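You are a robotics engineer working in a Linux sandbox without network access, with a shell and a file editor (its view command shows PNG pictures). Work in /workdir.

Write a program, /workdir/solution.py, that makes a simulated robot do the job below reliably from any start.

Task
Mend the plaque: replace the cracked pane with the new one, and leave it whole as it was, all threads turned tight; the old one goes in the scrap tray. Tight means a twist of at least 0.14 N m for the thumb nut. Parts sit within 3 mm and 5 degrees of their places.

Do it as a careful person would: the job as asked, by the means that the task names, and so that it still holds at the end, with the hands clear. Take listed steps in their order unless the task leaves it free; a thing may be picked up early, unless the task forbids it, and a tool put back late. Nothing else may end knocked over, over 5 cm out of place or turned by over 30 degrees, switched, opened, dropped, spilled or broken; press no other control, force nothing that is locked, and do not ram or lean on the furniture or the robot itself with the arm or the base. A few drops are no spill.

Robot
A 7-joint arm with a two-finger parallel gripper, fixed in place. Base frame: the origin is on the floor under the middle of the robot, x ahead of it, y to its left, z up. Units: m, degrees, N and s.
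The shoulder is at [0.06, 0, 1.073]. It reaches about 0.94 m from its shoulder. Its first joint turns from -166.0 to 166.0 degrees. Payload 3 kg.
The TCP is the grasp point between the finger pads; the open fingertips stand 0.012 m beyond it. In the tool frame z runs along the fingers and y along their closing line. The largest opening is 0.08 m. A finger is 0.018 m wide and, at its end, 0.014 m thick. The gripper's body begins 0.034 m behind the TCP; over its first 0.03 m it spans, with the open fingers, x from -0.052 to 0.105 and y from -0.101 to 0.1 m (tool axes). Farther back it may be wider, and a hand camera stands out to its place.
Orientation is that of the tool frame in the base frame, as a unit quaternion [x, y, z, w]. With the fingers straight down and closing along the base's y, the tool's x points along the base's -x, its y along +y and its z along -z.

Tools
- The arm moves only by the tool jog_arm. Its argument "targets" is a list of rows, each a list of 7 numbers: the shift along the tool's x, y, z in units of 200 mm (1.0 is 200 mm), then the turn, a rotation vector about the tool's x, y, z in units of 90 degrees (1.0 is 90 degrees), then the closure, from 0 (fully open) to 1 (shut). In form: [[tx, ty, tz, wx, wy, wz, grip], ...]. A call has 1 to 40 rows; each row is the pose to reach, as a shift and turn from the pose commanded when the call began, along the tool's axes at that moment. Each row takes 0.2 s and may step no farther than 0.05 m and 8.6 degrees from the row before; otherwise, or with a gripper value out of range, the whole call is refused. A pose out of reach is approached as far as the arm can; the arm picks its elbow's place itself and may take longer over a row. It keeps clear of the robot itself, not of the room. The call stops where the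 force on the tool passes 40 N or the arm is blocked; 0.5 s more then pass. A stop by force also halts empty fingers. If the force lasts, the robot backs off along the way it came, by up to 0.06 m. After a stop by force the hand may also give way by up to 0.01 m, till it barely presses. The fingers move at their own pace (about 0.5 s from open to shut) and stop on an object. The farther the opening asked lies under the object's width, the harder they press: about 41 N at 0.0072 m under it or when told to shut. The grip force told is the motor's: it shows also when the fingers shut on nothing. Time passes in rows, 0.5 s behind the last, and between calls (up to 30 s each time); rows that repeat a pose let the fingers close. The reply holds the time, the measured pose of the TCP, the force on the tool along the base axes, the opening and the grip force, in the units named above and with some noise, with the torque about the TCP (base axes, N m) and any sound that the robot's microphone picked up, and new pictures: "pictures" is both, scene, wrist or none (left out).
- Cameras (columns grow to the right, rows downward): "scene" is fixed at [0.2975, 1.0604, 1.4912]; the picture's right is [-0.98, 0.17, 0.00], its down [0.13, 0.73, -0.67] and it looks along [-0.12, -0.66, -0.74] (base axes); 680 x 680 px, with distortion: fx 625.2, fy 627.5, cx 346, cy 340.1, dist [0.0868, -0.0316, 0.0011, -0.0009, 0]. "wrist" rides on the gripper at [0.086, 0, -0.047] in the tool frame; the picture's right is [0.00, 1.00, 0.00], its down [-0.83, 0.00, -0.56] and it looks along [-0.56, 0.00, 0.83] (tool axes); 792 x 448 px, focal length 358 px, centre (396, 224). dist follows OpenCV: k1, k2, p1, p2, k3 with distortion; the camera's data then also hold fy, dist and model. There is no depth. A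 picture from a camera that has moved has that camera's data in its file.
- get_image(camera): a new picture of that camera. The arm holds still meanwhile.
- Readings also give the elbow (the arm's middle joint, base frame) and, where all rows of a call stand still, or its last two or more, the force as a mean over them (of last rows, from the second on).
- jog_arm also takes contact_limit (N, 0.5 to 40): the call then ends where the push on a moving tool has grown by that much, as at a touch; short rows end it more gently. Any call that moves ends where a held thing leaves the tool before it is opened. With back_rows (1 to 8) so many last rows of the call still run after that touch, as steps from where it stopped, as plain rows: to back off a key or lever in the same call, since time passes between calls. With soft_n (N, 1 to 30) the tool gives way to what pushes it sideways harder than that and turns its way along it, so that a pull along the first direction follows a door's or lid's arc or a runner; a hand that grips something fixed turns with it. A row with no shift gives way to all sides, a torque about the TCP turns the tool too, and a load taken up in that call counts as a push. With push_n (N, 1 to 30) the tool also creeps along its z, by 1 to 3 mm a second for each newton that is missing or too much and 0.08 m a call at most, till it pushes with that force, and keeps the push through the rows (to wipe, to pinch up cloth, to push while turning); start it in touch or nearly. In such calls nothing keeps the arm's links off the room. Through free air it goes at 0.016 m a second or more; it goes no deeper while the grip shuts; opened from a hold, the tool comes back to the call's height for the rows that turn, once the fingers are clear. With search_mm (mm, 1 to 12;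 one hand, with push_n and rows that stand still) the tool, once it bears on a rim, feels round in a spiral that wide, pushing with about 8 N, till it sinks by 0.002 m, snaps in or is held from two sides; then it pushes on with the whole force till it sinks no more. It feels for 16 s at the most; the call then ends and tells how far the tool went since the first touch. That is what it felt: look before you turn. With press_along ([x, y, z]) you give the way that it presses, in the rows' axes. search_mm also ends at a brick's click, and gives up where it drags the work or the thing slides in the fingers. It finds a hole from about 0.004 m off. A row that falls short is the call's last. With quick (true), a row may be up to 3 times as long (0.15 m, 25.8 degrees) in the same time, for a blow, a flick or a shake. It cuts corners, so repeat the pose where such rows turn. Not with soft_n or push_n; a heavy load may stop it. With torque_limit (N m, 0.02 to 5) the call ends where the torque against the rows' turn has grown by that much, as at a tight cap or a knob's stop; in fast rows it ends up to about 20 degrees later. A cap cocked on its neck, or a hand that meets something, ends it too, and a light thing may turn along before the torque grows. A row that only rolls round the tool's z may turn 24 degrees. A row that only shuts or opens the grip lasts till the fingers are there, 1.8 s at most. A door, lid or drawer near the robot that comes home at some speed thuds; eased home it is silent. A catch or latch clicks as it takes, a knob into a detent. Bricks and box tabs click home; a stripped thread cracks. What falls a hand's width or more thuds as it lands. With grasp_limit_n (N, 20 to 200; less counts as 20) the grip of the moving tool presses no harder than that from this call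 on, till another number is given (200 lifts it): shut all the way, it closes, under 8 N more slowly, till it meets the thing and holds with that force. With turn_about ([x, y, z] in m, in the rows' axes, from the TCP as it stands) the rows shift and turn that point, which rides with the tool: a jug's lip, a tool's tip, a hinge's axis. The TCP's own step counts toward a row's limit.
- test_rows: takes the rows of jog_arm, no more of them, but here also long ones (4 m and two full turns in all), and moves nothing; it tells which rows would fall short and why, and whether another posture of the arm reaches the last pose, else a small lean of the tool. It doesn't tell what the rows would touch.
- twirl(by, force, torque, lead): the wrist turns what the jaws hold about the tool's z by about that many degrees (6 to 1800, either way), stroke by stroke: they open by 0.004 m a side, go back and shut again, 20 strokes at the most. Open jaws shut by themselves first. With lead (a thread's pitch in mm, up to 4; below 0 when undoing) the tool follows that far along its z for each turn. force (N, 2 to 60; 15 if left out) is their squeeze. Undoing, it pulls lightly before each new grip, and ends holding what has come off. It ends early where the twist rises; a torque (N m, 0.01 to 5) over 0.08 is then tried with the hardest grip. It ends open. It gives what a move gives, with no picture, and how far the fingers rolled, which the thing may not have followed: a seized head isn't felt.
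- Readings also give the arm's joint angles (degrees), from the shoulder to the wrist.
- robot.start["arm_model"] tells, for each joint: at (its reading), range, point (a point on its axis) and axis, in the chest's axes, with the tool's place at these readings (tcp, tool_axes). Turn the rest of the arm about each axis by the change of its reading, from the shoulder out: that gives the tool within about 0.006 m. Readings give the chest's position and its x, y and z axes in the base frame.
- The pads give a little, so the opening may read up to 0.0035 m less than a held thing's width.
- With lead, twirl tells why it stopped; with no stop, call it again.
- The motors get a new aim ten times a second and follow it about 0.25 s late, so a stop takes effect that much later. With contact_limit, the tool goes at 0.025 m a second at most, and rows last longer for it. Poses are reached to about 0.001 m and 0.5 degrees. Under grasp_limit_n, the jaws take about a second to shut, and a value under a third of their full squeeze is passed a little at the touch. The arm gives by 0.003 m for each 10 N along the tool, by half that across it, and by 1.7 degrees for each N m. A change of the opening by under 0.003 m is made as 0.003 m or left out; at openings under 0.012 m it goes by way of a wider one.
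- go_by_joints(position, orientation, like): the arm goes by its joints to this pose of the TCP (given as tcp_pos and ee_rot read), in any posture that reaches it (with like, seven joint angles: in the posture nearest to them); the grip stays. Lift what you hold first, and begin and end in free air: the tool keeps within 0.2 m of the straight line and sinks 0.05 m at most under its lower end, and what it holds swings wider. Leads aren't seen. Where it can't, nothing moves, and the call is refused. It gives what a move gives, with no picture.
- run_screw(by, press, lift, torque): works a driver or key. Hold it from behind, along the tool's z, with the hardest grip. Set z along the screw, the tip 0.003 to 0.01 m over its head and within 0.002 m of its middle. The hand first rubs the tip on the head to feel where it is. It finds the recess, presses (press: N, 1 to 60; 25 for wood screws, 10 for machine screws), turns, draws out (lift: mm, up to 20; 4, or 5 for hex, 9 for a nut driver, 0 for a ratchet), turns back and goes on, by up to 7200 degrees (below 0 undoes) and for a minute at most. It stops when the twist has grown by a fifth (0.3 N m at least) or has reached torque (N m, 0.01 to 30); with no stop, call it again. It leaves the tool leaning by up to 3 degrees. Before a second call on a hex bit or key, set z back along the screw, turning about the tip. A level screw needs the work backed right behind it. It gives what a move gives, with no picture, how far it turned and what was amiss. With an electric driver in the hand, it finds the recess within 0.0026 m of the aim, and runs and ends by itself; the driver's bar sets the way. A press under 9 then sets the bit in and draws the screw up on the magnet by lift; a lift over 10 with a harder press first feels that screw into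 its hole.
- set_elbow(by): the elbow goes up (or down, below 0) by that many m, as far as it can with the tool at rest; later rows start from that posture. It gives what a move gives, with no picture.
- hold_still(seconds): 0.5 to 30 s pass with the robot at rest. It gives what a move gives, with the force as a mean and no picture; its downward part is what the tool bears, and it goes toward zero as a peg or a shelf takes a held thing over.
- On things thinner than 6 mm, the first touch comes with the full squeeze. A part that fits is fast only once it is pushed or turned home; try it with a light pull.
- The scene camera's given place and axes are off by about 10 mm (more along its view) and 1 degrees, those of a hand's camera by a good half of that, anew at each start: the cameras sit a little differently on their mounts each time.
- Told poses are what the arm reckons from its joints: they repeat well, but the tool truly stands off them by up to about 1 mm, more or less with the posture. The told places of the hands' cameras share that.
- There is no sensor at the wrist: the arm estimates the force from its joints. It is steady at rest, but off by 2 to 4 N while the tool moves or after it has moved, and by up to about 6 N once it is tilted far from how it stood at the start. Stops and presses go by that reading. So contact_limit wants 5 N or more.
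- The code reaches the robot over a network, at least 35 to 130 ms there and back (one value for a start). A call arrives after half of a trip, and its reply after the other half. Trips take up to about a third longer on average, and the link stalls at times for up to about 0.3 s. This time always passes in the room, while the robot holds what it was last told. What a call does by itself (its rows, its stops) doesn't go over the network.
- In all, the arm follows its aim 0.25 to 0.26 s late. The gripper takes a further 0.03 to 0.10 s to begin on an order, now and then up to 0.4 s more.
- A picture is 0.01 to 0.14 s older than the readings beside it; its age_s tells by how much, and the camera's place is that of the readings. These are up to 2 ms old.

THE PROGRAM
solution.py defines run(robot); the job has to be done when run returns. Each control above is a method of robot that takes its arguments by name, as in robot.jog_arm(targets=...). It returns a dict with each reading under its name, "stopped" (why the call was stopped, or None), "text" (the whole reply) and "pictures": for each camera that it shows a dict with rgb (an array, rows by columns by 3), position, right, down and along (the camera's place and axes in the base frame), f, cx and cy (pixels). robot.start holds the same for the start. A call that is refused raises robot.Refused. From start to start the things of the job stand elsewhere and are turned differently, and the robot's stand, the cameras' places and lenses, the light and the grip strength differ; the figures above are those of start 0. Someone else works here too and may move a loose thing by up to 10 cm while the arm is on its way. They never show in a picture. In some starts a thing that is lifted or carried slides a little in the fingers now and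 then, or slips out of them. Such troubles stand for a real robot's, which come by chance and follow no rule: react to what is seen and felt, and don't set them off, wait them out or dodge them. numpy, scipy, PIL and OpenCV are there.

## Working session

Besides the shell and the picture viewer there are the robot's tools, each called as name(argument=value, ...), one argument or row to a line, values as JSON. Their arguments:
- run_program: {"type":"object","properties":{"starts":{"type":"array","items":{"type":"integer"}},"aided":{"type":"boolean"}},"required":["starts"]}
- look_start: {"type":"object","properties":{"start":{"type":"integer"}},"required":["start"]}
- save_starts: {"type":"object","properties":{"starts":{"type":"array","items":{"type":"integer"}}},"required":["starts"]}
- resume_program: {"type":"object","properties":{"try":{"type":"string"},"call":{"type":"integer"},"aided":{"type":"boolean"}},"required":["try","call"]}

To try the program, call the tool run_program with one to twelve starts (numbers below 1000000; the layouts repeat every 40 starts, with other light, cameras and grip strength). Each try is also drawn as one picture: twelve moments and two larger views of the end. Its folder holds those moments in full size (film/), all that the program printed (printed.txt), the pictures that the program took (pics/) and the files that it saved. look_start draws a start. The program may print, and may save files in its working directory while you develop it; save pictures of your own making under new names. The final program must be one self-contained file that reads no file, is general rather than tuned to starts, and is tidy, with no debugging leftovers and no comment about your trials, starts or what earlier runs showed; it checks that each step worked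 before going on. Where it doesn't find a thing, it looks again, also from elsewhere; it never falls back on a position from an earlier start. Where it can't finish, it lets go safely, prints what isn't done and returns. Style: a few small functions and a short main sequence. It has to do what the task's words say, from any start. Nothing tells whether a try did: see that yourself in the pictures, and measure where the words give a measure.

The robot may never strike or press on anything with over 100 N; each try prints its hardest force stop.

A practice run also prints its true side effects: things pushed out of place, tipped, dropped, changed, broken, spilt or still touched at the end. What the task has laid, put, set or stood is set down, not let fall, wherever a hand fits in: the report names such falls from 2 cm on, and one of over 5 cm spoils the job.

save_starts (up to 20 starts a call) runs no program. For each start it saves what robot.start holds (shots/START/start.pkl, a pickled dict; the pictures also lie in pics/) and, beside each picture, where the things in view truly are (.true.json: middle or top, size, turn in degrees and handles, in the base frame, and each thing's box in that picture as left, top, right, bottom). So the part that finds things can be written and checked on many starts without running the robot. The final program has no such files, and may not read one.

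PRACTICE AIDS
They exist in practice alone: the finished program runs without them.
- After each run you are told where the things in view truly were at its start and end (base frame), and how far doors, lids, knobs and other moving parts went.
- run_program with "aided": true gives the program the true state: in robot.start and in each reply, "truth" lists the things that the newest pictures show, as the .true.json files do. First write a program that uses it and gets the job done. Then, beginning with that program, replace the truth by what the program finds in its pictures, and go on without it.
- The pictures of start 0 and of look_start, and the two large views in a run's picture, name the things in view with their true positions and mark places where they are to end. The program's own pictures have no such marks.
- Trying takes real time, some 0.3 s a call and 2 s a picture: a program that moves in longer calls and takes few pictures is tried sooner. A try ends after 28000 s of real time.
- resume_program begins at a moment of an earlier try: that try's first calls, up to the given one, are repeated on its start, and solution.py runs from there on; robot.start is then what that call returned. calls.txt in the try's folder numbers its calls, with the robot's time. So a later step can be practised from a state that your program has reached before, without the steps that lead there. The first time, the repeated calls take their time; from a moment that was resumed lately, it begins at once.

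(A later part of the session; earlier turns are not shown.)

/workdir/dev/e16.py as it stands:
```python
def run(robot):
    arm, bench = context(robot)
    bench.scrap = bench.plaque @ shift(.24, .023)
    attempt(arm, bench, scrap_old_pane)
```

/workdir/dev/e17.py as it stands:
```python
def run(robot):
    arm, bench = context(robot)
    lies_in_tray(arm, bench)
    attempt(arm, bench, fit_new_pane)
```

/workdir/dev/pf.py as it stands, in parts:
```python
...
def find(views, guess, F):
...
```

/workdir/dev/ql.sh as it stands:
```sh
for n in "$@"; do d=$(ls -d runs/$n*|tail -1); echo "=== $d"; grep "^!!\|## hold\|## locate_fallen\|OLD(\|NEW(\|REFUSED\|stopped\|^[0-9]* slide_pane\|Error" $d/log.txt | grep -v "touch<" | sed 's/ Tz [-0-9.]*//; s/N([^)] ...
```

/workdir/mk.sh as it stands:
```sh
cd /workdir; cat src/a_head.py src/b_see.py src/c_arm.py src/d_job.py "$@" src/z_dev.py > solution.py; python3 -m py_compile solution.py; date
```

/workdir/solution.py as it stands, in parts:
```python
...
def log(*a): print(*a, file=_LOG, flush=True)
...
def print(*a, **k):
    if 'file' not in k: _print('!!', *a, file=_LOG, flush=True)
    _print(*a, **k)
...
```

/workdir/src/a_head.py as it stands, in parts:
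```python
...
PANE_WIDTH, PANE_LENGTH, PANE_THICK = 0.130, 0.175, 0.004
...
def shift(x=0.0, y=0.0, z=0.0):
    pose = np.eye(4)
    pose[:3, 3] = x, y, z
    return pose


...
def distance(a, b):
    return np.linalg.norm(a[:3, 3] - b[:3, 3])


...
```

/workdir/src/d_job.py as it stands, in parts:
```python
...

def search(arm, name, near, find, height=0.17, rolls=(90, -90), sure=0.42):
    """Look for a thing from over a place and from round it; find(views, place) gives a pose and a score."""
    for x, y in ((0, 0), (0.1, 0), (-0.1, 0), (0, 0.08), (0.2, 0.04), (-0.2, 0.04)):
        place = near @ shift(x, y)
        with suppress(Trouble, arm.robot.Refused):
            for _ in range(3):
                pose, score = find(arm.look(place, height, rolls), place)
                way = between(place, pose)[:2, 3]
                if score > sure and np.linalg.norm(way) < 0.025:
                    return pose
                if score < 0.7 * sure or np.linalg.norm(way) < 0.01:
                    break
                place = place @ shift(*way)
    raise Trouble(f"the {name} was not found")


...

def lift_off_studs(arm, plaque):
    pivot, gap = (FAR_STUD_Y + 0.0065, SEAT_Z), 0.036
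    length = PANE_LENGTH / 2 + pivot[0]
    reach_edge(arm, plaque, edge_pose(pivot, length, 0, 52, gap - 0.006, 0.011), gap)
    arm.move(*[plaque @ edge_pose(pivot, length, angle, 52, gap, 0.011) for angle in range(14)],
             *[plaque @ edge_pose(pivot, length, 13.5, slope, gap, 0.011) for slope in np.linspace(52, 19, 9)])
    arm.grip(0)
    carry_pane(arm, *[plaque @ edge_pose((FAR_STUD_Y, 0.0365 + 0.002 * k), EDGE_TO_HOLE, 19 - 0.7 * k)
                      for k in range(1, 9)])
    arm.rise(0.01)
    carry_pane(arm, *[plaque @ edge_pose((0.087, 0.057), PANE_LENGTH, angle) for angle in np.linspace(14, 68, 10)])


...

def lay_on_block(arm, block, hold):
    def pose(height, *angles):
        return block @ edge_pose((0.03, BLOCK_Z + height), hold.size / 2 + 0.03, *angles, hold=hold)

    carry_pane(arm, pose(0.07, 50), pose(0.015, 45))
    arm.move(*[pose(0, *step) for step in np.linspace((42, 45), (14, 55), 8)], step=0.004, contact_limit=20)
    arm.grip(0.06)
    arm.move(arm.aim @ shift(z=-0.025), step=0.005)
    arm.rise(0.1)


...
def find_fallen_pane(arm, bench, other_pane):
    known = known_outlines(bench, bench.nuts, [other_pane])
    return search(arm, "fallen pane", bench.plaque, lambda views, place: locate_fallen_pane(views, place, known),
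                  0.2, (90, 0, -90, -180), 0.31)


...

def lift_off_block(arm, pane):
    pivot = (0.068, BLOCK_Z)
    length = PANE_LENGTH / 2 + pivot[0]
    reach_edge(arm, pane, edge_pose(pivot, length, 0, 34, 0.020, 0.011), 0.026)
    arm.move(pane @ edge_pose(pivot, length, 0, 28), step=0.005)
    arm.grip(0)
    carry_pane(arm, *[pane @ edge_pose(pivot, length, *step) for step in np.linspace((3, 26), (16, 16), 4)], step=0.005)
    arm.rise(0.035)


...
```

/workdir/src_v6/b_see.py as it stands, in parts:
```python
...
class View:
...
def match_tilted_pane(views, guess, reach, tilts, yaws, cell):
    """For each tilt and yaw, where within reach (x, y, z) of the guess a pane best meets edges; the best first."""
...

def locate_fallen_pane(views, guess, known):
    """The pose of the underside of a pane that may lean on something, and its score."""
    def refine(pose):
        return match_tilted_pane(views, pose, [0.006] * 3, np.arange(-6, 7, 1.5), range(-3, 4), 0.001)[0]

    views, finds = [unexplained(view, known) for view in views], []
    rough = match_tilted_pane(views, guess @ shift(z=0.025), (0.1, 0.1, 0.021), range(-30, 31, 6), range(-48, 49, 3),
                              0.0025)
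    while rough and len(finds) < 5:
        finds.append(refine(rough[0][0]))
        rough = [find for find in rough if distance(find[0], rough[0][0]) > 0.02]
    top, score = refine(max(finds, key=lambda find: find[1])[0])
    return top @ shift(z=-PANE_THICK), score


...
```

```bash
cd /workdir && sh dev/ql.sh 067 068 069 070
```

```text
=== runs/067_start3038
 >> NEW(-199.4,-0.2,32 y-0 t0 h4) OLD(89.0,-59.8,39 y21 t15 h57) TR(241.8,0.8,13 y-0 t0 h26)
## from (-0.1,0.3 y0.1) [ 23.3 -77.3 36.4] rot [25. 2. -2.] 0.24
## from (23.3,-77.3 y0.1) [ 87. -60.6 33.3] rot [-11. 11. 22.] 0.42
## from (87.0,-60.6 y0.1) [ 88.6 -62.4 35.6] rot [-10. 13. 21.] 0.45
## plan_hook ('## hold', (-90.0, 0.0, 0.008, 0.13), array([ 67., 44., 0., 103., -71., 63., 50.]))
 >> OLD(98.2,-50.7,58 y17 t29 h74)
 >> OLD(100.3,-51.4,164 y16 t45 h105)
 >> OLD(274.3,5.0,162 y-8 t60 h126)
 >> OLD(283.5,5.7,79 y-8 t60 h125)
 >> OLD(283.5,5.7,66 y-8 t60 h125)
 >> OLD(277.9,4.3,54 y-3 t50 h101)
 >> OLD(266.5,4.3,11 y1 t5 h15) TR(248.9,0.8,13 y1 t0 h26)
 >> OLD(265.8,3.6,6 y1 t0 h4)
!! DONE
=== runs/068_start3040
 >> NEW(-199.9,-0.8,32 y-0 t0 h4) OLD(97.1,-74.3,40 y44 t10 h33) TR(243.4,-0.1,13 y-0 t0 h26)
## from (-0.4,0.8 y0.1) [ 95.4 -76. 36.1] rot [-2. 8. 44.] 0.36
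## from (95.4,-76.0 y0.1) [ 96.9 -73.7 36.6] rot [-2. 9. 42.] 0.50
## plan_hook ('## hold', (-90.0, 0.0, -0.007, 0.13), array([ 83., 29., 0., 132., -81., 59., 65.]))
 >> OLD(115.4,-60.2,52 y42 t22 h52)
 >> OLD(117.6,-59.5,167 y41 t45 h94)
 >> OLD(280.9,-2.2,153 y-0 t60 h114)
 >> OLD(289.4,-2.2,70 y-0 t60 h115)
 >> OLD(290.1,-1.5,60 y-0 t59 h113)
 >> OLD(281.6,-1.5,53 y-0 t48 h99)
 >> OLD(266.8,-2.2,13 y-1 t6 h17) TR(249.1,-0.1,13 y-0 t0 h26)
 >> OLD(265.3,-2.2,6 y-1 t0 h4)
!! DONE
=== runs/069_start3037
 >> NEW(-199.6,0.9,32 y-0 t0 h4) OLD(16.6,-30.0,36 y-1 t15 h50) TR(240.2,-1.5,13 y-0 t0 h26)
## from (-0.1,0.3 y-0.0) [ 17.2 -28. 35.3] rot [-16. 2. -2.] 0.34
## from (17.2,-28.0 y-0.0) [ 20.9 -72.2 17.5] rot [13. -8. 9.] 0.23
## from (20.9,-72.2 y-0.0) [ 17.3 -31.5 33.7] rot [-12. 1. -1.] 0.39
## from (99.9,0.3 y-0.0) [147.5 -74.5 3.2] rot [ 6. 2. -2.] 0.21
## from (-100.1,0.3 y-0.0) [ 4.5 -73.1 -1.8] rot [ 3. 7. -7.] 0.20
## from (-0.1,80.3 y-0.0) [-74.1 189.4 42.1] rot [-24. -4. -1.] 0.14
## from (199.9,40.3 y-0.0) [137.1 71.3 25.8] rot [ -0. -27. 1.] 0.21
## from (-200.1,40.3 y-0.0) [-237.5 25.3 7.4] rot [ -0. -13. -0.] 0.28
## from (-237.5,25.3 y-0.0) [-235.4 26.2 4.4] rot [-2. -9. 1.] 0.32
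91 slide_pane<LF [-239.4 28.7 48.2] F [-1. 1. 21.] g 23.6 0 q 83 75 -8 47 11 41 -4 
 >> NEW(-202.4,3.7,32 y-0 t0 h4)
 >> NEW(-203.8,5.1,32 y-0 t0 h4)
95 slide_pane<LF [-239.1 -9.3 48.3] F [0. 1. 7.] g 23.6 0 q 87 65 -8 66 10 32 -2 
 >> NEW(-202.6,-34.5,32 y-1 t0 h5)
!! the fallen pane had to be drawn forward
## from (-0.0,0.5 y0.0) [ 15.5 -32.5 32.2] rot [-15. 1. -1.] 0.33
## from (15.5,-32.5 y0.0) [ 14.2 -32.6 32.2] rot [-15. -0. -1.] 0.33
## plan_hook ('## hold', (0.0, 15.0, 0.0, 0.175), array([ 74., 32., 0., 124., -117., 45., 55.]))
 >> OLD(16.7,-15.8,51 y-1 t25 h78)
 >> OLD(16.8,-7.3,171 y-1 t45 h126)
 >> OLD(241.2,44.5,178 y-0 t60 h154)
 >> OLD(241.2,53.0,95 y-0 t60 h153)
 >> OLD(241.2,53.0,83 y-0 t60 h153)
 >> OLD(241.9,45.2,74 y-0 t52 h140)
 >> OLD(241.1,23.3,10 y-0 t3 h13) TR(240.3,5.6,13 y-0 t0 h26)
 >> OLD(241.1,20.5,6 y-0 t0 h4) TR(240.3,4.2,13 y-0 t0 h26)
!! DONE
=== runs/070_start2023
 >> NEW(-200.2,0.1,32 y-0 t0 h4) OLD(-75.7,99.0,19 y13 t14 h44) TR(239.6,-0.2,13 y-0 t0 h26)
## from (-0.2,0.6 y-0.1) [-73.9 99. 17.2] rot [ -1. -13. 13.] 0.46
## from (-73.9,99.0 y-0.1) [-73.8 100. 15. ] rot [ 0. -15. 13.] 0.53
## plan_hook ('## hold', (90.0, 0.0, 0.007, 0.13), array([ 46., 73., 0., 50., 49., 78., -30.]))
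 >> OLD(-103.3,91.3,28 y15 t24 h59)
 >> OLD(-99.0,92.7,139 y15 t45 h98)
 >> OLD(200.7,-2.3,150 y4 t60 h119)
 >> OLD(190.8,-2.2,67 y3 t59 h117) TR(233.2,0.6,13 y-0 t0 h26)
 >> OLD(189.4,-0.8,59 y2 t56 h112)
 >> OLD(220.5,-0.8,6 y1 t0 h4)
!! DONE
```

```bash
cd /workdir && python3 - <<'E'
p='src/d_job.py'; s=open(p).read()
s=s.replace("rolls=(90, -90), sure=0.42):","rolls=(90, -90), sure=0.42, within=0.025):")
s=s.replace("if score > sure and np.linalg.norm(way) < 0.025:","if score > sure and np.linalg.norm(way) < within:")
s=s.replace("""    return search(arm, "fallen pane", bench.plaque, lambda views, place: locate_fallen_pane(views, place, known),
                  0.2, (90, 0, -90, -180), 0.31)""","""    return search(arm, "fallen pane", bench.plaque,
                  lambda views, place: locate_fallen_pane(views, place, known, other_pane),
                  height=0.2, rolls=(90, 0, -90, -180), sure=0.32, within=0.045)""")
open(p,'w').write(s)
p='src/b_see.py'; s=open(p).read()
s=s.replace("def locate_fallen_pane(views, guess, known):","def locate_fallen_pane(views, guess, known, other_pane):")
s=s.replace("""                              0.0025)
    while rough and len(finds) < 5:""","""                              0.0025)
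    while rough and len(finds) < 5:""")
s=s.replace("""    top, score = refine(max(finds, key=lambda find: find[1])[0])
    return top @ shift(z=-PANE_THICK), score""","""    top, score = refine(max(finds, key=lambda find: find[1])[0])
    return top @ shift(z=-PANE_THICK), score""")
s=s.replace("""    def refine(pose):
        return match_tilted_pane(views, pose, [0.006] * 3, np.arange(-6, 7, 1.5), range(-3, 4), 0.001)[0]
""","""    def refine(pose):
        pose, score = match_tilted_pane(views, pose, [0.006] * 3, np.arange(-6, 7, 1.5), range(-3, 4), 0.001)[0]
        return pose, score * (distance(pose, other_pane) > 0.075)  # nearer lies the other pane's shadow
""")
open(p,'w').write(s)
E
./mk.sh dev/ctx_now.py dev/e16.py
```

```text
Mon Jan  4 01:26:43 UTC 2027
```

resume_program(
  try="035_start2014",
  call=111,
  aided=true,
)

```text
start 2014: the program ran to its end; ended at 740 s after 115 calls; force stops 0; side effects: none; picture: runs/071_start2014/film.png
truly, at the start (base frame, m): new pane middle [0.297, 0.778, 0.752], turned -45.0 degrees; thumb nut middle [0.355, 0.621, 0.765], turned -45.0 degrees; thumb nut middle [0.423, 0.553, 0.765], turned -45.0 degrees; thumb nut middle [0.487, 0.685, 0.765], turned -45.0 degrees; cracked pane middle [0.438, 0.636, 0.756], turned -45.0 degrees; scrap top [0.608, 0.467, 0.724], turned -45.0 degrees; scrap tray middle [0.608, 0.467, 0.733], turned -45.0 degrees
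truly, at the end (base frame, m): new pane middle [0.297, 0.778, 0.752], turned -45.0 degrees; thumb nut middle [0.471, 0.507, 0.727], turned -104.0 degrees; thumb nut middle [0.437, 0.474, 0.727], turned -101.0 degrees; thumb nut middle [0.506, 0.541, 0.727], turned -102.0 degrees; cracked pane middle [0.619, 0.48, 0.726], turned -44.0 degrees; scrap top [0.615, 0.459, 0.724], turned -47.0 degrees; scrap tray middle [0.615, 0.459, 0.733], turned -47.0 degrees; arched plaque middle [0.438, 0.637, 0.742], turned -45.0 degrees; brass hanger middle [0.776, 0.232, 0.735], turned -45.0 degrees; large picture frame middle [0.746, 0.746, 0.727], turned 138.0 degrees; grey frame glass middle [0.746, 0.746, 0.727], turned 138.0 degrees; spotted backing board middle [0.746, 0.746, 0.724], turned 138.0 degrees
scrap_old_pane: the fallen pane had to be drawn forward
```

resume_program(
  try="035_start2023",
  call=110,
  aided=true,
)

```text
start 2023: the program ran to its end; ended at 549 s after 55 calls; force stops 0; side effects: none; picture: runs/072_start2023/film.png
truly, at the start (base frame, m): new pane middle [0.262, 0.672, 0.752], turned -45.0 degrees; thumb nut middle [0.32, 0.515, 0.765], turned -45.0 degrees; thumb nut middle [0.387, 0.447, 0.765], turned -45.0 degrees; thumb nut middle [0.452, 0.579, 0.765], turned -45.0 degrees; cracked pane middle [0.403, 0.53, 0.756], turned -45.0 degrees; scrap top [0.573, 0.361, 0.724], turned -45.0 degrees; scrap tray middle [0.573, 0.361, 0.733], turned -45.0 degrees; arched plaque middle [0.403, 0.53, 0.742], turned -45.0 degrees
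truly, at the end (base frame, m): new pane middle [0.261, 0.672, 0.752], turned -45.0 degrees; thumb nut middle [0.436, 0.401, 0.727], turned -103.0 degrees; thumb nut middle [0.402, 0.366, 0.727], turned -95.0 degrees; thumb nut middle [0.471, 0.435, 0.727], turned -99.0 degrees; cracked pane middle [0.555, 0.376, 0.726], turned -45.0 degrees; scrap top [0.569, 0.365, 0.724], turned -45.0 degrees; scrap tray middle [0.569, 0.365, 0.733], turned -45.0 degrees; arched plaque middle [0.403, 0.531, 0.742], turned -45.0 degrees; brass hanger middle [0.74, 0.125, 0.735], turned -45.0 degrees; large picture frame middle [0.711, 0.64, 0.727], turned 138.0 degrees; grey frame glass middle [0.711, 0.64, 0.727], turned 138.0 degrees; spotted backing board middle [0.711, 0.64, 0.724], turned 138.0 degrees
truly, parts that move: left steel tab turns from 0 (shut) to 100 (open) degrees: 100 at the start, 100 to 100 on the way, 100 at the end
```

```bash
cd /workdir && sh dev/ql.sh 071 072;  ./mk.sh dev/ctx_now.py dev/e17.py
```

```text
=== runs/071_start2014
 >> NEW(-199.8,1.0,32 y-0 t0 h4) OLD(133.9,2.2,25 y30 t8 h33) TR(241.4,0.8,13 y-0 t0 h26)
## from (0.1,0.5 y0.1) [ 3.6 -74.1 -0. ] rot [ 4. -3. 3.] 0.22
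## from (100.1,0.8 y0.1) [132.4 3.3 20.7] rot [-3. -8. 30.] 0.40
35 slide_pane<LF [131.9 3.9 48.5] F [-1. -2. 2.] g 24.0 0 q 54 55 -6 81 7 45 -4 
 >> OLD(133.9,3.7,25 y30 t8 h33)
39 slide_pane<LF [132.1 -35.1 41.6] F [-0. 0. 7.] g 23.8 0 q 59 50 -11 92 14 39 22 
 >> OLD(131.8,-36.7,26 y16 t4 h18) TR(241.4,-2.1,13 y-0 t0 h26)
 >> OLD(131.8,-36.7,24 y17 t9 h29)
!! scrap_old_pane: the fallen pane had to be drawn forward
## from (0.1,0.5 y0.2) [ 4.7 -74.1 -0.1] rot [ 4. -3. 3.] 0.23
## from (4.7,-74.1 y0.2) [ -4. -73. 0.5] rot [ 3. -1. 0.] 0.22
## from (100.1,0.8 y0.2) [132.6 -38.7 20. ] rot [-2. -8. 16.] 0.41
## from (132.6,-38.7 y0.2) [133.3 -38.2 23.8] rot [-1. -7. 16.] 0.44
## plan_hook ('## hold', (0.0, 30.0, 0.0, 0.175), array([ 50., 35., 0., 127., -142., 46., 50.]))
 >> OLD(125.4,-14.7,39 y18 t13 h48) TR(241.4,3.6,13 y-1 t0 h26)
 >> OLD(124.0,-7.7,175 y17 t44 h127) TR(252.0,0.0,13 y-2 t0 h26)
 >> OLD(240.0,44.6,175 y1 t59 h155)
 >> OLD(239.3,55.2,93 y1 t59 h155)
 >> OLD(240.7,55.2,80 y1 t59 h154)
 >> OLD(240.7,48.1,72 y2 t50 h137)
 >> OLD(240.0,23.4,6 y-0 t0 h4) TR(251.3,6.4,13 y-2 t0 h26)
 >> OLD(238.6,17.7,6 y1 t0 h4) TR(250.6,0.0,13 y-2 t0 h26)
=== runs/072_start2023
 >> NEW(-200.2,-0.7,32 y0 t0 h4) OLD(-60.5,73.4,25 y-9 t21 h50) TR(239.6,1.0,13 y0 t0 h26)
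## from (-0.6,0.9 y0.3) [-58.4 74.7 22. ] rot [ -1. -20. -9.] 0.48
## from (-58.4,74.7 y0.3) [-59.7 74.8 23.3] rot [ -3. -21. -9.] 0.52
## plan_hook ('## hold', (90.0, 0.0, -0.023, 0.13), array([ 48., 46., 0., 98., 70., 52., -40.]))
 >> OLD(-83.8,78.3,37 y-9 t34 h77)
 >> OLD(-80.3,76.2,142 y-9 t45 h95)
 >> OLD(205.0,-1.3,153 y0 t60 h115)
 >> OLD(195.1,0.1,70 y0 t60 h115)
 >> OLD(194.4,-0.6,60 y0 t59 h114)
 >> OLD(202.8,-0.6,53 y0 t48 h99)
 >> OLD(215.6,-0.5,11 y0 t4 h14) TR(232.5,1.0,13 y0 t0 h26)
 >> OLD(216.3,-1.2,6 y0 t0 h4) TR(234.0,1.0,13 y0 t0 h26)
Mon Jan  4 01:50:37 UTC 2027
```

resume_program(
  try="032_start1046",
  call=163,
  aided=true,
)

```text
start 1046: the program ran to its end; ended at 741 s after 96 calls; force stops 0; side effects: none; picture: runs/073_start1046/film.png
truly, at the start (base frame, m): new pane middle [0.226, 0.778, 0.752], turned -45.0 degrees; thumb nut middle [0.284, 0.621, 0.765], turned -45.0 degrees; thumb nut middle [0.352, 0.553, 0.765], turned -45.0 degrees; thumb nut middle [0.416, 0.685, 0.765], turned -45.0 degrees; cracked pane middle [0.368, 0.636, 0.756], turned -45.0 degrees; scrap top [0.538, 0.469, 0.724], turned -45.0 degrees; scrap tray middle [0.538, 0.469, 0.733], turned -45.0 degrees; arched plaque middle [0.368, 0.636, 0.742], turned -45.0 degrees
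truly, at the end (base frame, m): new pane middle [0.369, 0.637, 0.756], turned -44.0 degrees; thumb nut middle [0.401, 0.507, 0.727], turned -110.0 degrees; thumb nut middle [0.367, 0.473, 0.727], turned -103.0 degrees; thumb nut middle [0.435, 0.541, 0.727], turned -103.0 degrees; cracked pane middle [0.555, 0.484, 0.726], turned -46.0 degrees; scrap top [0.542, 0.474, 0.724], turned -45.0 degrees; arched plaque middle [0.368, 0.637, 0.742], turned -44.0 degrees; scrap tray middle [0.542, 0.474, 0.733], turned -45.0 degrees; large picture frame middle [0.675, 0.746, 0.727], turned 138.0 degrees; grey frame glass middle [0.675, 0.746, 0.727], turned 138.0 degrees; spotted backing board middle [0.675, 0.746, 0.724], turned 138.0 degrees; silver pickup picture middle [0.453, 0.982, 0.72], its own corners [[0.293, 0.975, 0.72], [0.418, 0.826, 0.72], [0.614, 0.989, 0.72], [0.488, 1.139, 0.72]], 100% lying open; purple brochure page middle [0.476, 0.988, 0.72], its own corners [[0.437, 0.816, 0.72], [0.65, 1.012, 0.72], [0.515, 1.16, 0.72], [0.301, 0.964, 0.721]], 100% lying open; black pickup picture middle [0.487, 0.992, 0.721], its own corners [[0.456, 0.813, 0.72], [0.666, 1.023, 0.72], [0.518, 1.171, 0.72], [0.308, 0.961, 0.721]], 100% lying open
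truly, parts that move: left steel tab turns from 0 (shut) to 100 (open) degrees: 100 at the start, 100 to 100 on the way, 100 at the end
```

```bash
cd /workdir && sh dev/ql.sh 073
```

```text
=== runs/073_start1046
 >> NEW(-49.5,34.8,26 y4 t23 h53) OLD(239.7,25.7,6 y-1 t0 h4) TR(237.7,9.5,13 y0 t0 h26) 
## from (-0.5,0.9 y0.3) [-47.9 35.5 24.8] rot [ 1. -23. 4.] 0.48
## from (-47.9,35.5 y0.3) [-46.7 34.8 20.7] rot [ 1. -22. 4.] 0.50
## plan_hook ('## hold', (90.0, 0.0, 0.007, 0.13), array([ 53., 60., 0., 72., 62., 61., -35.]))
 >> NEW(-69.3,33.3,38 y5 t34 h77)
 >> NEW(-69.3,33.3,37 y5 t34 h77)
 >> NEW(-66.5,33.3,144 y5 t44 h96)
 >> NEW(-236.7,-6.5,156 y3 t59 h118)
 >> NEW(-211.3,-6.4,67 y2 t45 h97)
 >> NEW(-207.7,-5.7,38 y1 t15 h38)
 >> NEW(-206.3,-5.7,32 y1 t0 h4)
64 slide_pane<settle_pane<settle_on_block<fit_n [-203.5 -8.3 58.3] F [-1. 0. 2.] g 23.7 0 q 82 72 -8 46 8 62 -3 
68 slide_pane<settle_pane<settle_on_block<fit_n [-198.4 -31.5 46. ] F [-2. 2. 5.] g 23.7 0 q 84 65 -8 61 8 54 -2 
 >> NEW(-201.2,-27.6,32 y1 t0 h4)
 >> NEW(-201.2,-27.6,33 y1 t1 h7)
 >> NEW(-202.0,-25.4,50 y1 t16 h52)
 >> NEW(-200.5,-25.4,85 y0 t16 h52)
 >> NEW(-1.3,3.9,84 y0 t18 h58)
 >> NEW(0.8,4.6,63 y2 t20 h65)
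 >> NEW(0.8,1.8,43 y1 t6 h27) 
 >> NEW(-0.6,0.4,37 y1 t2 h10) 
 >> NEW(0.1,1.1,36 y1 t0 h4)
```

```bash
cd /workdir && python3 - <<'E'
p='src/d_job.py'; s=open(p).read()
s=s.replace('''def lay_on_block(arm, block, hold):
''','''def lay_on_block(arm, block, hold):
    """Lean the held pane on the block's far edge, then lower it onto the top."""
''')
s=s.replace('''def lift_off_studs(arm, plaque):
''','''def lift_off_studs(arm, plaque):
    """Raise the straight edge on the lower finger, pinch it, draw the pane off the far stud and stand it up."""
''')
s=s.replace('''def lift_off_block(arm, pane):
''','''def lift_off_block(arm, pane):
    """Pinch the edge that overhangs the block, and raise the pane by it."""
''')
open(p,'w').write(s)
E
cat > final.sh <<'E'
cd /workdir; cat src/a_head.py src/b_see.py src/c_arm.py src/d_job.py > solution.py; python3 -m py_compile solution.py
awk 'length>120{print FILENAME": "FNR": "length}' solution.py; grep -n "log(\|open(\|truth\|pickle" solution.py | grep -v np.log; wc -l solution.py
python3 - <<'P'
import ast,collections
t=ast.parse(open('/workdir/solution.py').read())
names=collections.Counter([n.id for n in ast.walk(t) if isinstance(n,ast.Name) and isinstance(n.ctx,ast.Load)]+[n.attr for n in ast.walk(t) if isinstance(n,ast.Attribute)])
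for n in ast.walk(t):
    if isinstance(n,(ast.FunctionDef,ast.ClassDef)) and not names[n.name] and n.name not in('run','__init__'): print('unused',n.name)
    if isinstance(n,ast.Name) and isinstance(n.ctx,ast.Store) and not names[n.id] and n.id!='_': print('unused',n.id)
    if isinstance(n,ast.alias) and not names[n.asname or n.name]: print('unused',n.name)
P
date
E
sh final.sh; cp -r src src_v7
```

```text
1058 solution.py
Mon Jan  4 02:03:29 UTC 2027
```

run_program(
  starts=[4006,4007,4008,4009,4010,4011,4012,4013,4014,4015,4016,4017],
)

```text
start 4006: the program ran to its end; ended at 901 s after 278 calls; force stops 0; side effects: none; picture: runs/074_start4006/film.png
truly, at the start (base frame, m): new pane middle [0.226, 0.778, 0.752], turned -45.0 degrees; thumb nut middle [0.284, 0.621, 0.765], turned -45.0 degrees; thumb nut middle [0.352, 0.553, 0.765], turned -45.0 degrees; thumb nut middle [0.416, 0.685, 0.765], turned -45.0 degrees; cracked pane middle [0.368, 0.636, 0.756], turned -45.0 degrees; scrap top [0.538, 0.469, 0.724], turned -45.0 degrees
truly, at the end (base frame, m): new pane middle [0.368, 0.636, 0.756], turned -45.0 degrees; thumb nut middle [0.284, 0.62, 0.765], turned -43.0 degrees; thumb nut middle [0.352, 0.553, 0.765], turned -20.0 degrees; thumb nut middle [0.416, 0.685, 0.765], turned -19.0 degrees; cracked pane middle [0.555, 0.485, 0.726], turned -46.0 degrees; arched plaque middle [0.368, 0.636, 0.742], turned -45.0 degrees; scrap tray middle [0.543, 0.474, 0.733], turned -45.0 degrees; large picture frame middle [0.675, 0.746, 0.727], turned 138.0 degrees; grey frame glass middle [0.675, 0.746, 0.727], turned 138.0 degrees; spotted backing board middle [0.675, 0.746, 0.724], turned 138.0 degrees; silver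 pickup picture middle [0.453, 0.982, 0.72], its own corners [[0.293, 0.975, 0.72], [0.418, 0.826, 0.72], [0.614, 0.989, 0.72], [0.488, 1.139, 0.72]], 100% lying open; purple brochure page middle [0.476, 0.988, 0.72], its own corners [[0.437, 0.816, 0.72], [0.65, 1.012, 0.72], [0.515, 1.16, 0.72], [0.301, 0.964, 0.721]], 100% lying open; black pickup picture middle [0.487, 0.992, 0.721], its own corners [[0.456, 0.813, 0.72], [0.666, 1.023, 0.72], [0.518, 1.171, 0.72], [0.308, 0.961, 0.721]], 100% lying open
The plaque is mended.

start 4007: the program ran to its end; ended at 922 s after 278 calls; force stops 0; side effects: none; picture: runs/074_start4007/film.png
truly, at the start (base frame, m): new pane middle [0.368, 0.707, 0.752], turned -45.0 degrees; thumb nut middle [0.426, 0.55, 0.765], turned -45.0 degrees; thumb nut middle [0.494, 0.482, 0.765], turned -45.0 degrees; thumb nut middle [0.558, 0.614, 0.765], turned -45.0 degrees; cracked pane middle [0.509, 0.566, 0.756], turned -45.0 degrees; scrap top [0.679, 0.396, 0.724], turned -45.0 degrees; arched plaque middle [0.509, 0.566, 0.742], turned -45.0 degrees; scrap tray middle [0.679, 0.396, 0.733], turned -45.0 degrees
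truly, at the end (base frame, m): new pane middle [0.509, 0.566, 0.756], turned -45.0 degrees; thumb nut middle [0.426, 0.549, 0.765], turned -48.0 degrees; thumb nut middle [0.494, 0.482, 0.765], turned -22.0 degrees; thumb nut middle [0.558, 0.614, 0.765], turned -25.0 degrees; cracked pane middle [0.696, 0.411, 0.726], turned -45.0 degrees; scrap top [0.683, 0.401, 0.724], turned -45.0 degrees; arched plaque middle [0.509, 0.565, 0.742], turned -45.0 degrees; scrap tray middle [0.683, 0.401, 0.733], turned -45.0 degrees; large picture frame middle [0.817, 0.675, 0.727], turned 138.0 degrees; grey frame glass middle [0.817, 0.675, 0.727], turned 138.0 degrees; spotted backing board middle [0.817, 0.675, 0.724], turned 138.0 degrees; silver pickup picture middle [0.595, 0.911, 0.72], its own corners [[0.434, 0.904, 0.72], [0.56, 0.755, 0.72], [0.755, 0.919, 0.72], [0.63, 1.068, 0.72]], 100% lying open; purple brochure page middle [0.617, 0.917, 0.72], its own corners [[0.578, 0.745, 0.72], [0.792, 0.941, 0.72], [0.657, 1.089, 0.72], [0.443, 0.893, 0.721]], 100% lying open; black pickup picture middle [0.629, 0.921, 0.721], its own corners [[0.598, 0.742, 0.72], [0.808, 0.952, 0.72], [0.659, 1.101, 0.72], [0.449, 0.891, 0.721]], 100% lying open
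The plaque is mended.

start 4008: the program ran to its end; ended at 918 s after 278 calls; force stops 0; side effects: none; picture: runs/074_start4008/film.png
truly, at the start (base frame, m): new pane middle [0.191, 0.742, 0.752], turned -45.0 degrees; thumb nut middle [0.249, 0.585, 0.765], turned -45.0 degrees; thumb nut middle [0.317, 0.518, 0.765], turned -45.0 degrees; thumb nut middle [0.381, 0.65, 0.765], turned -45.0 degrees; cracked pane middle [0.332, 0.601, 0.756], turned -45.0 degrees; scrap top [0.502, 0.431, 0.724], turned -45.0 degrees; arched plaque middle [0.332, 0.601, 0.742], turned -45.0 degrees
truly, at the end (base frame, m): new pane middle [0.334, 0.601, 0.756], turned -46.0 degrees; thumb nut middle [0.25, 0.587, 0.765], turned -47.0 degrees; thumb nut middle [0.317, 0.518, 0.765], turned -14.0 degrees; thumb nut middle [0.382, 0.649, 0.765], turned -16.0 degrees; cracked pane middle [0.519, 0.446, 0.726], turned -45.0 degrees; scrap top [0.506, 0.435, 0.724], turned -45.0 degrees; arched plaque middle [0.333, 0.601, 0.742], turned -46.0 degrees; scrap tray middle [0.506, 0.435, 0.733], turned -45.0 degrees; large picture frame middle [0.64, 0.711, 0.727], turned 138.0 degrees; grey frame glass middle [0.64, 0.711, 0.727], turned 138.0 degrees; spotted backing board middle [0.64, 0.711, 0.724], turned 138.0 degrees; silver pickup picture middle [0.418, 0.947, 0.72], its own corners [[0.258, 0.94, 0.72], [0.383, 0.79, 0.72], [0.578, 0.954, 0.72], [0.453, 1.103, 0.72]], 100% lying open; purple brochure page middle [0.441, 0.952, 0.72], its own corners [[0.401, 0.781, 0.72], [0.615, 0.977, 0.72], [0.48, 1.124, 0.72], [0.266, 0.928, 0.721]], 100% lying open; black pickup picture middle [0.452, 0.957, 0.721], its own corners [[0.421, 0.777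, 0.72], [0.631, 0.987, 0.72], [0.483, 1.136, 0.72], [0.273, 0.926, 0.721]], 100% lying open
The plaque is mended.

start 4009: the program ran to its end; ended at 921 s after 278 calls; force stops 0; side effects: none; picture: runs/074_start4009/film.png
truly, at the start (base frame, m): new pane middle [0.262, 0.742, 0.752], turned -45.0 degrees; thumb nut middle [0.32, 0.585, 0.765], turned -45.0 degrees; thumb nut middle [0.387, 0.518, 0.765], turned -45.0 degrees; thumb nut middle [0.452, 0.65, 0.765], turned -45.0 degrees; cracked pane middle [0.403, 0.601, 0.756], turned -45.0 degrees; scrap top [0.573, 0.431, 0.724], turned -45.0 degrees
truly, at the end (base frame, m): new pane middle [0.402, 0.602, 0.756], turned -44.0 degrees; thumb nut middle [0.32, 0.585, 0.765], turned -38.0 degrees; thumb nut middle [0.389, 0.518, 0.765], turned -14.0 degrees; thumb nut middle [0.452, 0.651, 0.765], turned -13.0 degrees; cracked pane middle [0.59, 0.447, 0.726], turned -45.0 degrees; arched plaque middle [0.403, 0.602, 0.742], turned -44.0 degrees; scrap tray middle [0.577, 0.436, 0.733], turned -45.0 degrees; large picture frame middle [0.711, 0.711, 0.727], turned 138.0 degrees; grey frame glass middle [0.711, 0.711, 0.727], turned 138.0 degrees; spotted backing board middle [0.711, 0.711, 0.724], turned 138.0 degrees; silver pickup picture middle [0.489, 0.947, 0.72], its own corners [[0.328, 0.94, 0.72], [0.454, 0.79, 0.72], [0.649, 0.954, 0.72], [0.524, 1.103, 0.72]], 100% lying open; purple brochure page middle [0.511, 0.952, 0.72], its own corners [[0.472, 0.781, 0.72], [0.686, 0.977, 0.72], [0.551, 1.124, 0.72], [0.337, 0.928, 0.721]], 100% lying open; black pickup picture middle [0.523, 0.957, 0.721], its own corners [[0.492, 0.777, 0.72], [0.702, 0.987,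 0.72], [0.553, 1.136, 0.72], [0.343, 0.926, 0.721]], 100% lying open
The plaque is mended.

start 4010: the program ran to its end; ended at 928 s after 290 calls; force stops 0; side effects: none; picture: runs/074_start4010/film.png
truly, at the start (base frame, m): new pane middle [0.191, 0.672, 0.752], turned -45.0 degrees; thumb nut middle [0.249, 0.515, 0.765], turned -45.0 degrees; thumb nut middle [0.317, 0.447, 0.765], turned -45.0 degrees; thumb nut middle [0.381, 0.579, 0.765], turned -45.0 degrees; cracked pane middle [0.332, 0.53, 0.756], turned -45.0 degrees; scrap top [0.502, 0.361, 0.724], turned -45.0 degrees; scrap tray middle [0.502, 0.361, 0.733], turned -45.0 degrees; brass hanger middle [0.67, 0.125, 0.735], turned -45.0 degrees; wall bumper middle [0.687, 0.176, 0.735], turned -45.0 degrees; wall bumper middle [0.72, 0.21, 0.735], turned -45.0 degrees; wall bumper middle [0.72, 0.142, 0.735], turned -45.0 degrees; wall bumper middle [0.754, 0.176, 0.735], turned -45.0 degrees
truly, at the end (base frame, m): new pane middle [0.334, 0.531, 0.756], turned -45.0 degrees; thumb nut middle [0.249, 0.516, 0.765], turned -49.0 degrees; thumb nut middle [0.317, 0.447, 0.765], turned -18.0 degrees; thumb nut middle [0.382, 0.579, 0.765], turned -17.0 degrees; cracked pane middle [0.519, 0.376, 0.726], turned -44.0 degrees; scrap top [0.506, 0.365, 0.724], turned -45.0 degrees; arched plaque middle [0.333, 0.531, 0.742], turned -45.0 degrees; scrap tray middle [0.506, 0.365, 0.733], turned -45.0 degrees; large picture frame middle [0.64, 0.64, 0.727], turned 138.0 degrees; grey frame glass middle [0.64, 0.64, 0.727], turned 138.0 degrees; spotted backing board middle [0.64, 0.64, 0.724], turned 138.0 degrees; silver pickup picture middle [0.418, 0.876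, 0.72], its own corners [[0.257, 0.869, 0.72], [0.383, 0.72, 0.72], [0.578, 0.884, 0.72], [0.452, 1.033, 0.72]], 100% lying open; purple brochure page middle [0.44, 0.882, 0.72], its own corners [[0.401, 0.71, 0.72], [0.615, 0.906, 0.72], [0.479, 1.054, 0.72], [0.266, 0.858, 0.721]], 100% lying open; black pickup picture middle [0.451, 0.886, 0.721], its own corners [[0.421, 0.707, 0.72], [0.631, 0.917, 0.72], [0.482, 1.065, 0.72], [0.272, 0.855, 0.721]], 100% lying open
The plaque is mended.

start 4011: the program ran to its end; ended at 956 s after 290 calls; force stops 0; side effects: none; picture: runs/074_start4011/film.png
truly, at the start (base frame, m): new pane middle [0.155, 0.778, 0.752], turned -45.0 degrees; thumb nut middle [0.213, 0.621, 0.765], turned -45.0 degrees; thumb nut middle [0.281, 0.553, 0.765], turned -45.0 degrees; thumb nut middle [0.346, 0.685, 0.765], turned -45.0 degrees; cracked pane middle [0.297, 0.636, 0.756], turned -45.0 degrees; scrap top [0.467, 0.467, 0.724], turned -45.0 degrees; arched plaque middle [0.297, 0.637, 0.742], turned -45.0 degrees; scrap tray middle [0.467, 0.467, 0.733], turned -45.0 degrees
truly, at the end (base frame, m): new pane middle [0.298, 0.637, 0.756], turned -45.0 degrees; thumb nut middle [0.214, 0.622, 0.765], turned -40.0 degrees; thumb nut middle [0.281, 0.554, 0.765], turned -24.0 degrees; thumb nut middle [0.347, 0.685, 0.765], turned -17.0 degrees; cracked pane middle [0.482, 0.483, 0.726], turned -45.0 degrees; scrap top [0.47, 0.47, 0.724], turned -45.0 degrees; arched plaque middle [0.297, 0.637, 0.742], turned -46.0 degrees; scrap tray middle [0.47, 0.47, 0.733], turned -45.0 degrees; large picture frame middle [0.604, 0.746, 0.727], turned 138.0 degrees; grey frame glass middle [0.604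, 0.746, 0.727], turned 138.0 degrees; spotted backing board middle [0.604, 0.746, 0.724], turned 138.0 degrees; silver pickup picture middle [0.382, 0.982, 0.72], its own corners [[0.222, 0.975, 0.72], [0.347, 0.826, 0.72], [0.542, 0.99, 0.72], [0.417, 1.139, 0.72]], 100% lying open; purple brochure page middle [0.405, 0.988, 0.72], its own corners [[0.366, 0.816, 0.72], [0.579, 1.012, 0.72], [0.444, 1.16, 0.72], [0.23, 0.964, 0.721]], 100% lying open; black pickup picture middle [0.416, 0.992, 0.721], its own corners [[0.385, 0.813, 0.72], [0.595, 1.023, 0.72], [0.447, 1.171, 0.72], [0.237, 0.961, 0.721]], 100% lying open
The plaque is mended.

start 4012: the program ran to its end; ended at 969 s after 311 calls; force stops 0; side effects: none; picture: runs/074_start4012/film.png
truly, at the start (base frame, m): new pane middle [0.332, 0.672, 0.752], turned -45.0 degrees; thumb nut middle [0.39, 0.515, 0.765], turned -45.0 degrees; thumb nut middle [0.458, 0.447, 0.765], turned -45.0 degrees; thumb nut middle [0.522, 0.579, 0.765], turned -45.0 degrees; cracked pane middle [0.473, 0.53, 0.756], turned -45.0 degrees; scrap top [0.643, 0.361, 0.724], turned -45.0 degrees
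truly, at the end (base frame, m): new pane middle [0.473, 0.53, 0.756], turned -45.0 degrees; thumb nut middle [0.39, 0.514, 0.765], turned -49.0 degrees; thumb nut middle [0.458, 0.447, 0.765], turned -4.0 degrees; thumb nut middle [0.522, 0.579, 0.765], turned -17.0 degrees; cracked pane middle [0.66, 0.375, 0.726], turned -45.0 degrees; scrap top [0.647, 0.364, 0.724], turned -45.0 degrees; arched plaque middle [0.473, 0.53, 0.742], turned -45.0 degrees; scrap tray middle [0.647, 0.364, 0.733], turned -45.0 degrees; large picture frame middle [0.781, 0.64, 0.727], turned 138.0 degrees; grey frame glass middle [0.781, 0.64, 0.727], turned 138.0 degrees; spotted backing board middle [0.781, 0.64, 0.724], turned 138.0 degrees; silver pickup picture middle [0.559, 0.876, 0.72], its own corners [[0.399, 0.869, 0.72], [0.524, 0.72, 0.72], [0.719, 0.884, 0.72], [0.594, 1.033, 0.72]], 100% lying open; purple brochure page middle [0.582, 0.882, 0.72], its own corners [[0.542, 0.71, 0.72], [0.756, 0.906, 0.72], [0.621, 1.054, 0.72], [0.407, 0.858, 0.721]], 100% lying open; black pickup picture middle [0.593, 0.886, 0.721], its own corners [[0.562, 0.707, 0.72], [0.772, 0.917, 0.72], [0.624, 1.065, 0.72], [0.414, 0.855, 0.721]], 100% lying open
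scrap_old_pane: stopped in row 6: the held thing left the tool; the commanded pose is now the measured one
The plaque is mended.

start 4013: the program ran to its end; ended at 896 s after 278 calls; force stops 0; side effects: none; picture: runs/074_start4013/film.png
truly, at the start (base frame, m): new pane middle [0.262, 0.672, 0.752], turned -45.0 degrees; thumb nut middle [0.32, 0.515, 0.765], turned -45.0 degrees; thumb nut middle [0.387, 0.447, 0.765], turned -45.0 degrees; thumb nut middle [0.452, 0.579, 0.765], turned -45.0 degrees; cracked pane middle [0.403, 0.53, 0.756], turned -45.0 degrees; scrap top [0.573, 0.361, 0.724], turned -45.0 degrees; brass hanger middle [0.74, 0.125, 0.735], turned -45.0 degrees; wall bumper middle [0.757, 0.176, 0.735], turned -45.0 degrees; scrap tray middle [0.573, 0.361, 0.733], turned -45.0 degrees; wall bumper middle [0.791, 0.142, 0.735], turned -45.0 degrees; wall bumper middle [0.791, 0.21, 0.735], turned -45.0 degrees; wall bumper middle [0.825, 0.176, 0.735], turned -45.0 degrees
truly, at the end (base frame, m): new pane middle [0.403, 0.531, 0.756], turned -44.0 degrees; thumb nut middle [0.319, 0.515, 0.765], turned -44.0 degrees; thumb nut middle [0.388, 0.448, 0.765], turned -19.0 degrees; thumb nut middle [0.451, 0.58, 0.765], turned -19.0 degrees; cracked pane middle [0.589, 0.377, 0.726], turned -46.0 degrees; scrap top [0.576, 0.365, 0.724], turned -45.0 degrees; arched plaque middle [0.403, 0.531, 0.742], turned -45.0 degrees; scrap tray middle [0.576, 0.365, 0.733], turned -45.0 degrees; large picture frame middle [0.711, 0.64, 0.727], turned 138.0 degrees; grey frame glass middle [0.711, 0.64, 0.727], turned 138.0 degrees; spotted backing board middle [0.711, 0.64, 0.724], turned 138.0 degrees; silver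 pickup picture middle [0.489, 0.876, 0.72], its own corners [[0.328, 0.869, 0.72], [0.454, 0.719, 0.72], [0.649, 0.883, 0.72], [0.524, 1.033, 0.72]], 100% lying open; purple brochure page middle [0.511, 0.882, 0.72], its own corners [[0.472, 0.71, 0.72], [0.686, 0.906, 0.72], [0.551, 1.053, 0.72], [0.337, 0.858, 0.721]], 100% lying open; black pickup picture middle [0.523, 0.886, 0.721], its own corners [[0.492, 0.707, 0.72], [0.702, 0.917, 0.72], [0.553, 1.065, 0.72], [0.343, 0.855, 0.721]], 100% lying open
The plaque is mended.

start 4014: the program ran to its end; ended at 935 s after 290 calls; force stops 0; side effects: none; picture: runs/074_start4014/film.png
truly, at the start (base frame, m): new pane middle [0.297, 0.778, 0.752], turned -45.0 degrees; thumb nut middle [0.355, 0.621, 0.765], turned -45.0 degrees; thumb nut middle [0.423, 0.553, 0.765], turned -45.0 degrees; thumb nut middle [0.487, 0.685, 0.765], turned -45.0 degrees; cracked pane middle [0.438, 0.636, 0.756], turned -45.0 degrees; scrap top [0.608, 0.467, 0.724], turned -45.0 degrees
truly, at the end (base frame, m): new pane middle [0.438, 0.635, 0.756], turned -45.0 degrees; thumb nut middle [0.354, 0.62, 0.765], turned -39.0 degrees; thumb nut middle [0.423, 0.553, 0.765], turned -20.0 degrees; thumb nut middle [0.486, 0.685, 0.765], turned -15.0 degrees; cracked pane middle [0.625, 0.483, 0.726], turned -45.0 degrees; scrap top [0.612, 0.471, 0.724], turned -45.0 degrees; arched plaque middle [0.438, 0.636, 0.742], turned -45.0 degrees; scrap tray middle [0.612, 0.471, 0.733], turned -45.0 degrees; large picture frame middle [0.746, 0.746, 0.727], turned 138.0 degrees; grey frame glass middle [0.746, 0.746, 0.727], turned 138.0 degrees; spotted backing board middle [0.746, 0.746, 0.724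], turned 138.0 degrees; silver pickup picture middle [0.524, 0.982, 0.72], its own corners [[0.363, 0.975, 0.72], [0.489, 0.826, 0.72], [0.684, 0.99, 0.72], [0.559, 1.139, 0.72]], 100% lying open; purple brochure page middle [0.546, 0.988, 0.72], its own corners [[0.507, 0.816, 0.72], [0.721, 1.012, 0.72], [0.585, 1.16, 0.72], [0.372, 0.964, 0.721]], 100% lying open; black pickup picture middle [0.558, 0.992, 0.721], its own corners [[0.527, 0.813, 0.72], [0.737, 1.023, 0.72], [0.588, 1.172, 0.72], [0.378, 0.961, 0.721]], 100% lying open
The plaque is mended.

start 4015: the program ran to its end; ended at 927 s after 290 calls; force stops 0; side effects: none; picture: runs/074_start4015/film.png
truly, at the start (base frame, m): new pane middle [0.226, 0.778, 0.752], turned -45.0 degrees; thumb nut middle [0.284, 0.621, 0.765], turned -45.0 degrees; thumb nut middle [0.352, 0.553, 0.765], turned -45.0 degrees; thumb nut middle [0.416, 0.685, 0.765], turned -45.0 degrees; cracked pane middle [0.368, 0.636, 0.756], turned -45.0 degrees; scrap top [0.537, 0.467, 0.724], turned -45.0 degrees; scrap tray middle [0.537, 0.467, 0.733], turned -45.0 degrees; arched plaque middle [0.368, 0.636, 0.742], turned -45.0 degrees; brass hanger middle [0.705, 0.231, 0.735], turned -45.0 degrees
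truly, at the end (base frame, m): new pane middle [0.367, 0.635, 0.756], turned -44.0 degrees; thumb nut middle [0.284, 0.62, 0.765], turned -38.0 degrees; thumb nut middle [0.352, 0.552, 0.765], turned -13.0 degrees; thumb nut middle [0.416, 0.685, 0.765], turned -16.0 degrees; cracked pane middle [0.554, 0.483, 0.726], turned -45.0 degrees; scrap top [0.542, 0.471, 0.724], turned -45.0 degrees; arched plaque middle [0.368, 0.636, 0.742], turned -45.0 degrees; scrap tray middle [0.542, 0.471, 0.733], turned -45.0 degrees; large picture frame middle [0.675, 0.746, 0.727], turned 138.0 degrees; grey frame glass middle [0.675, 0.746, 0.727], turned 138.0 degrees; spotted backing board middle [0.675, 0.746, 0.724], turned 138.0 degrees; silver pickup picture middle [0.453, 0.982, 0.72], its own corners [[0.293, 0.975, 0.72], [0.418, 0.826, 0.72], [0.614, 0.989, 0.72], [0.488, 1.139, 0.72]], 100% lying open; purple brochure page middle [0.476, 0.988, 0.72], its own corners [[0.437, 0.816, 0.72], [0.65, 1.012, 0.72], [0.515, 1.16, 0.72], [0.301, 0.964, 0.721]], 100% lying open; black pickup picture middle [0.487, 0.992, 0.721], its own corners [[0.456, 0.813, 0.72], [0.666, 1.023, 0.72], [0.518, 1.171, 0.72], [0.308, 0.961, 0.721]], 100% lying open
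The plaque is mended.

start 4016: the program ran to its end; ended at 907 s after 278 calls; force stops 0; side effects: none; picture: runs/074_start4016/film.png
truly, at the start (base frame, m): new pane middle [0.332, 0.742, 0.752], turned -45.0 degrees; thumb nut middle [0.39, 0.586, 0.765], turned -45.0 degrees; thumb nut middle [0.458, 0.518, 0.765], turned -45.0 degrees; thumb nut middle [0.522, 0.65, 0.765], turned -45.0 degrees; cracked pane middle [0.473, 0.601, 0.756], turned -45.0 degrees; scrap top [0.643, 0.432, 0.724], turned -45.0 degrees; scrap tray middle [0.643, 0.432, 0.733], turned -45.0 degrees; arched plaque middle [0.474, 0.601, 0.742], turned -45.0 degrees
truly, at the end (base frame, m): new pane middle [0.473, 0.601, 0.756], turned -44.0 degrees; thumb nut middle [0.39, 0.585, 0.765], turned -45.0 degrees; thumb nut middle [0.458, 0.518, 0.765], turned -18.0 degrees; thumb nut middle [0.522, 0.651, 0.765], turned -21.0 degrees; cracked pane middle [0.659, 0.447, 0.726], turned -45.0 degrees; scrap top [0.647, 0.436, 0.724], turned -45.0 degrees; arched plaque middle [0.473, 0.602, 0.742], turned -45.0 degrees; scrap tray middle [0.647, 0.436, 0.733], turned -45.0 degrees; large picture frame middle [0.781, 0.711, 0.727], turned 138.0 degrees; grey frame glass middle [0.781, 0.711, 0.727], turned 138.0 degrees; spotted backing board middle [0.781, 0.711, 0.724], turned 138.0 degrees; silver pickup picture middle [0.559, 0.947, 0.72], its own corners [[0.399, 0.94, 0.72], [0.524, 0.79, 0.72], [0.719, 0.954, 0.72], [0.594, 1.104, 0.72]], 100% lying open; purple brochure page middle [0.582, 0.953, 0.72], its own corners [[0.542, 0.781, 0.72], [0.756, 0.977, 0.72], [0.621, 1.124, 0.72], [0.407, 0.928, 0.721]], 100% lying open; black pickup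 picture middle [0.593, 0.957, 0.721], its own corners [[0.562, 0.778, 0.72], [0.772, 0.988, 0.72], [0.624, 1.136, 0.72], [0.414, 0.926, 0.721]], 100% lying open
The plaque is mended.

start 4017: the program ran to its end; ended at 932 s after 297 calls; force stops 0; side effects: none; picture: runs/074_start4017/film.png
truly, at the start (base frame, m): new pane middle [0.368, 0.707, 0.752], turned -45.0 degrees; thumb nut middle [0.426, 0.55, 0.765], turned -45.0 degrees; thumb nut middle [0.494, 0.482, 0.765], turned -45.0 degrees; thumb nut middle [0.558, 0.614, 0.765], turned -45.0 degrees; cracked pane middle [0.509, 0.566, 0.756], turned -45.0 degrees; scrap top [0.679, 0.396, 0.724], turned -45.0 degrees; scrap tray middle [0.679, 0.396, 0.733], turned -45.0 degrees
truly, at the end (base frame, m): new pane middle [0.509, 0.564, 0.756], turned -45.0 degrees; thumb nut middle [0.426, 0.55, 0.765], turned -49.0 degrees; thumb nut middle [0.494, 0.482, 0.765], turned -5.0 degrees; thumb nut middle [0.558, 0.614, 0.765], turned -24.0 degrees; cracked pane middle [0.696, 0.411, 0.726], turned -45.0 degrees; scrap top [0.683, 0.399, 0.724], turned -45.0 degrees; arched plaque middle [0.51, 0.565, 0.742], turned -45.0 degrees; scrap tray middle [0.683, 0.399, 0.733], turned -45.0 degrees; large picture frame middle [0.817, 0.675, 0.727], turned 138.0 degrees; grey frame glass middle [0.817, 0.675, 0.727], turned 138.0 degrees; spotted backing board middle [0.817, 0.675, 0.724], turned 138.0 degrees; silver pickup picture middle [0.595, 0.911, 0.72], its own corners [[0.434, 0.904, 0.72], [0.56, 0.755, 0.72], [0.755, 0.919, 0.72], [0.63, 1.068, 0.72]], 100% lying open; purple brochure page middle [0.617, 0.917, 0.72], its own corners [[0.578, 0.745, 0.72], [0.792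, 0.941, 0.72], [0.657, 1.089, 0.72], [0.443, 0.893, 0.721]], 100% lying open; black pickup picture middle [0.629, 0.921, 0.721], its own corners [[0.598, 0.742, 0.72], [0.808, 0.952, 0.72], [0.659, 1.101, 0.72], [0.449, 0.891, 0.721]], 100% lying open
remove_nut: stopped in row 17: the held thing left the tool; the commanded pose is now the measured one
The plaque is mended.
```

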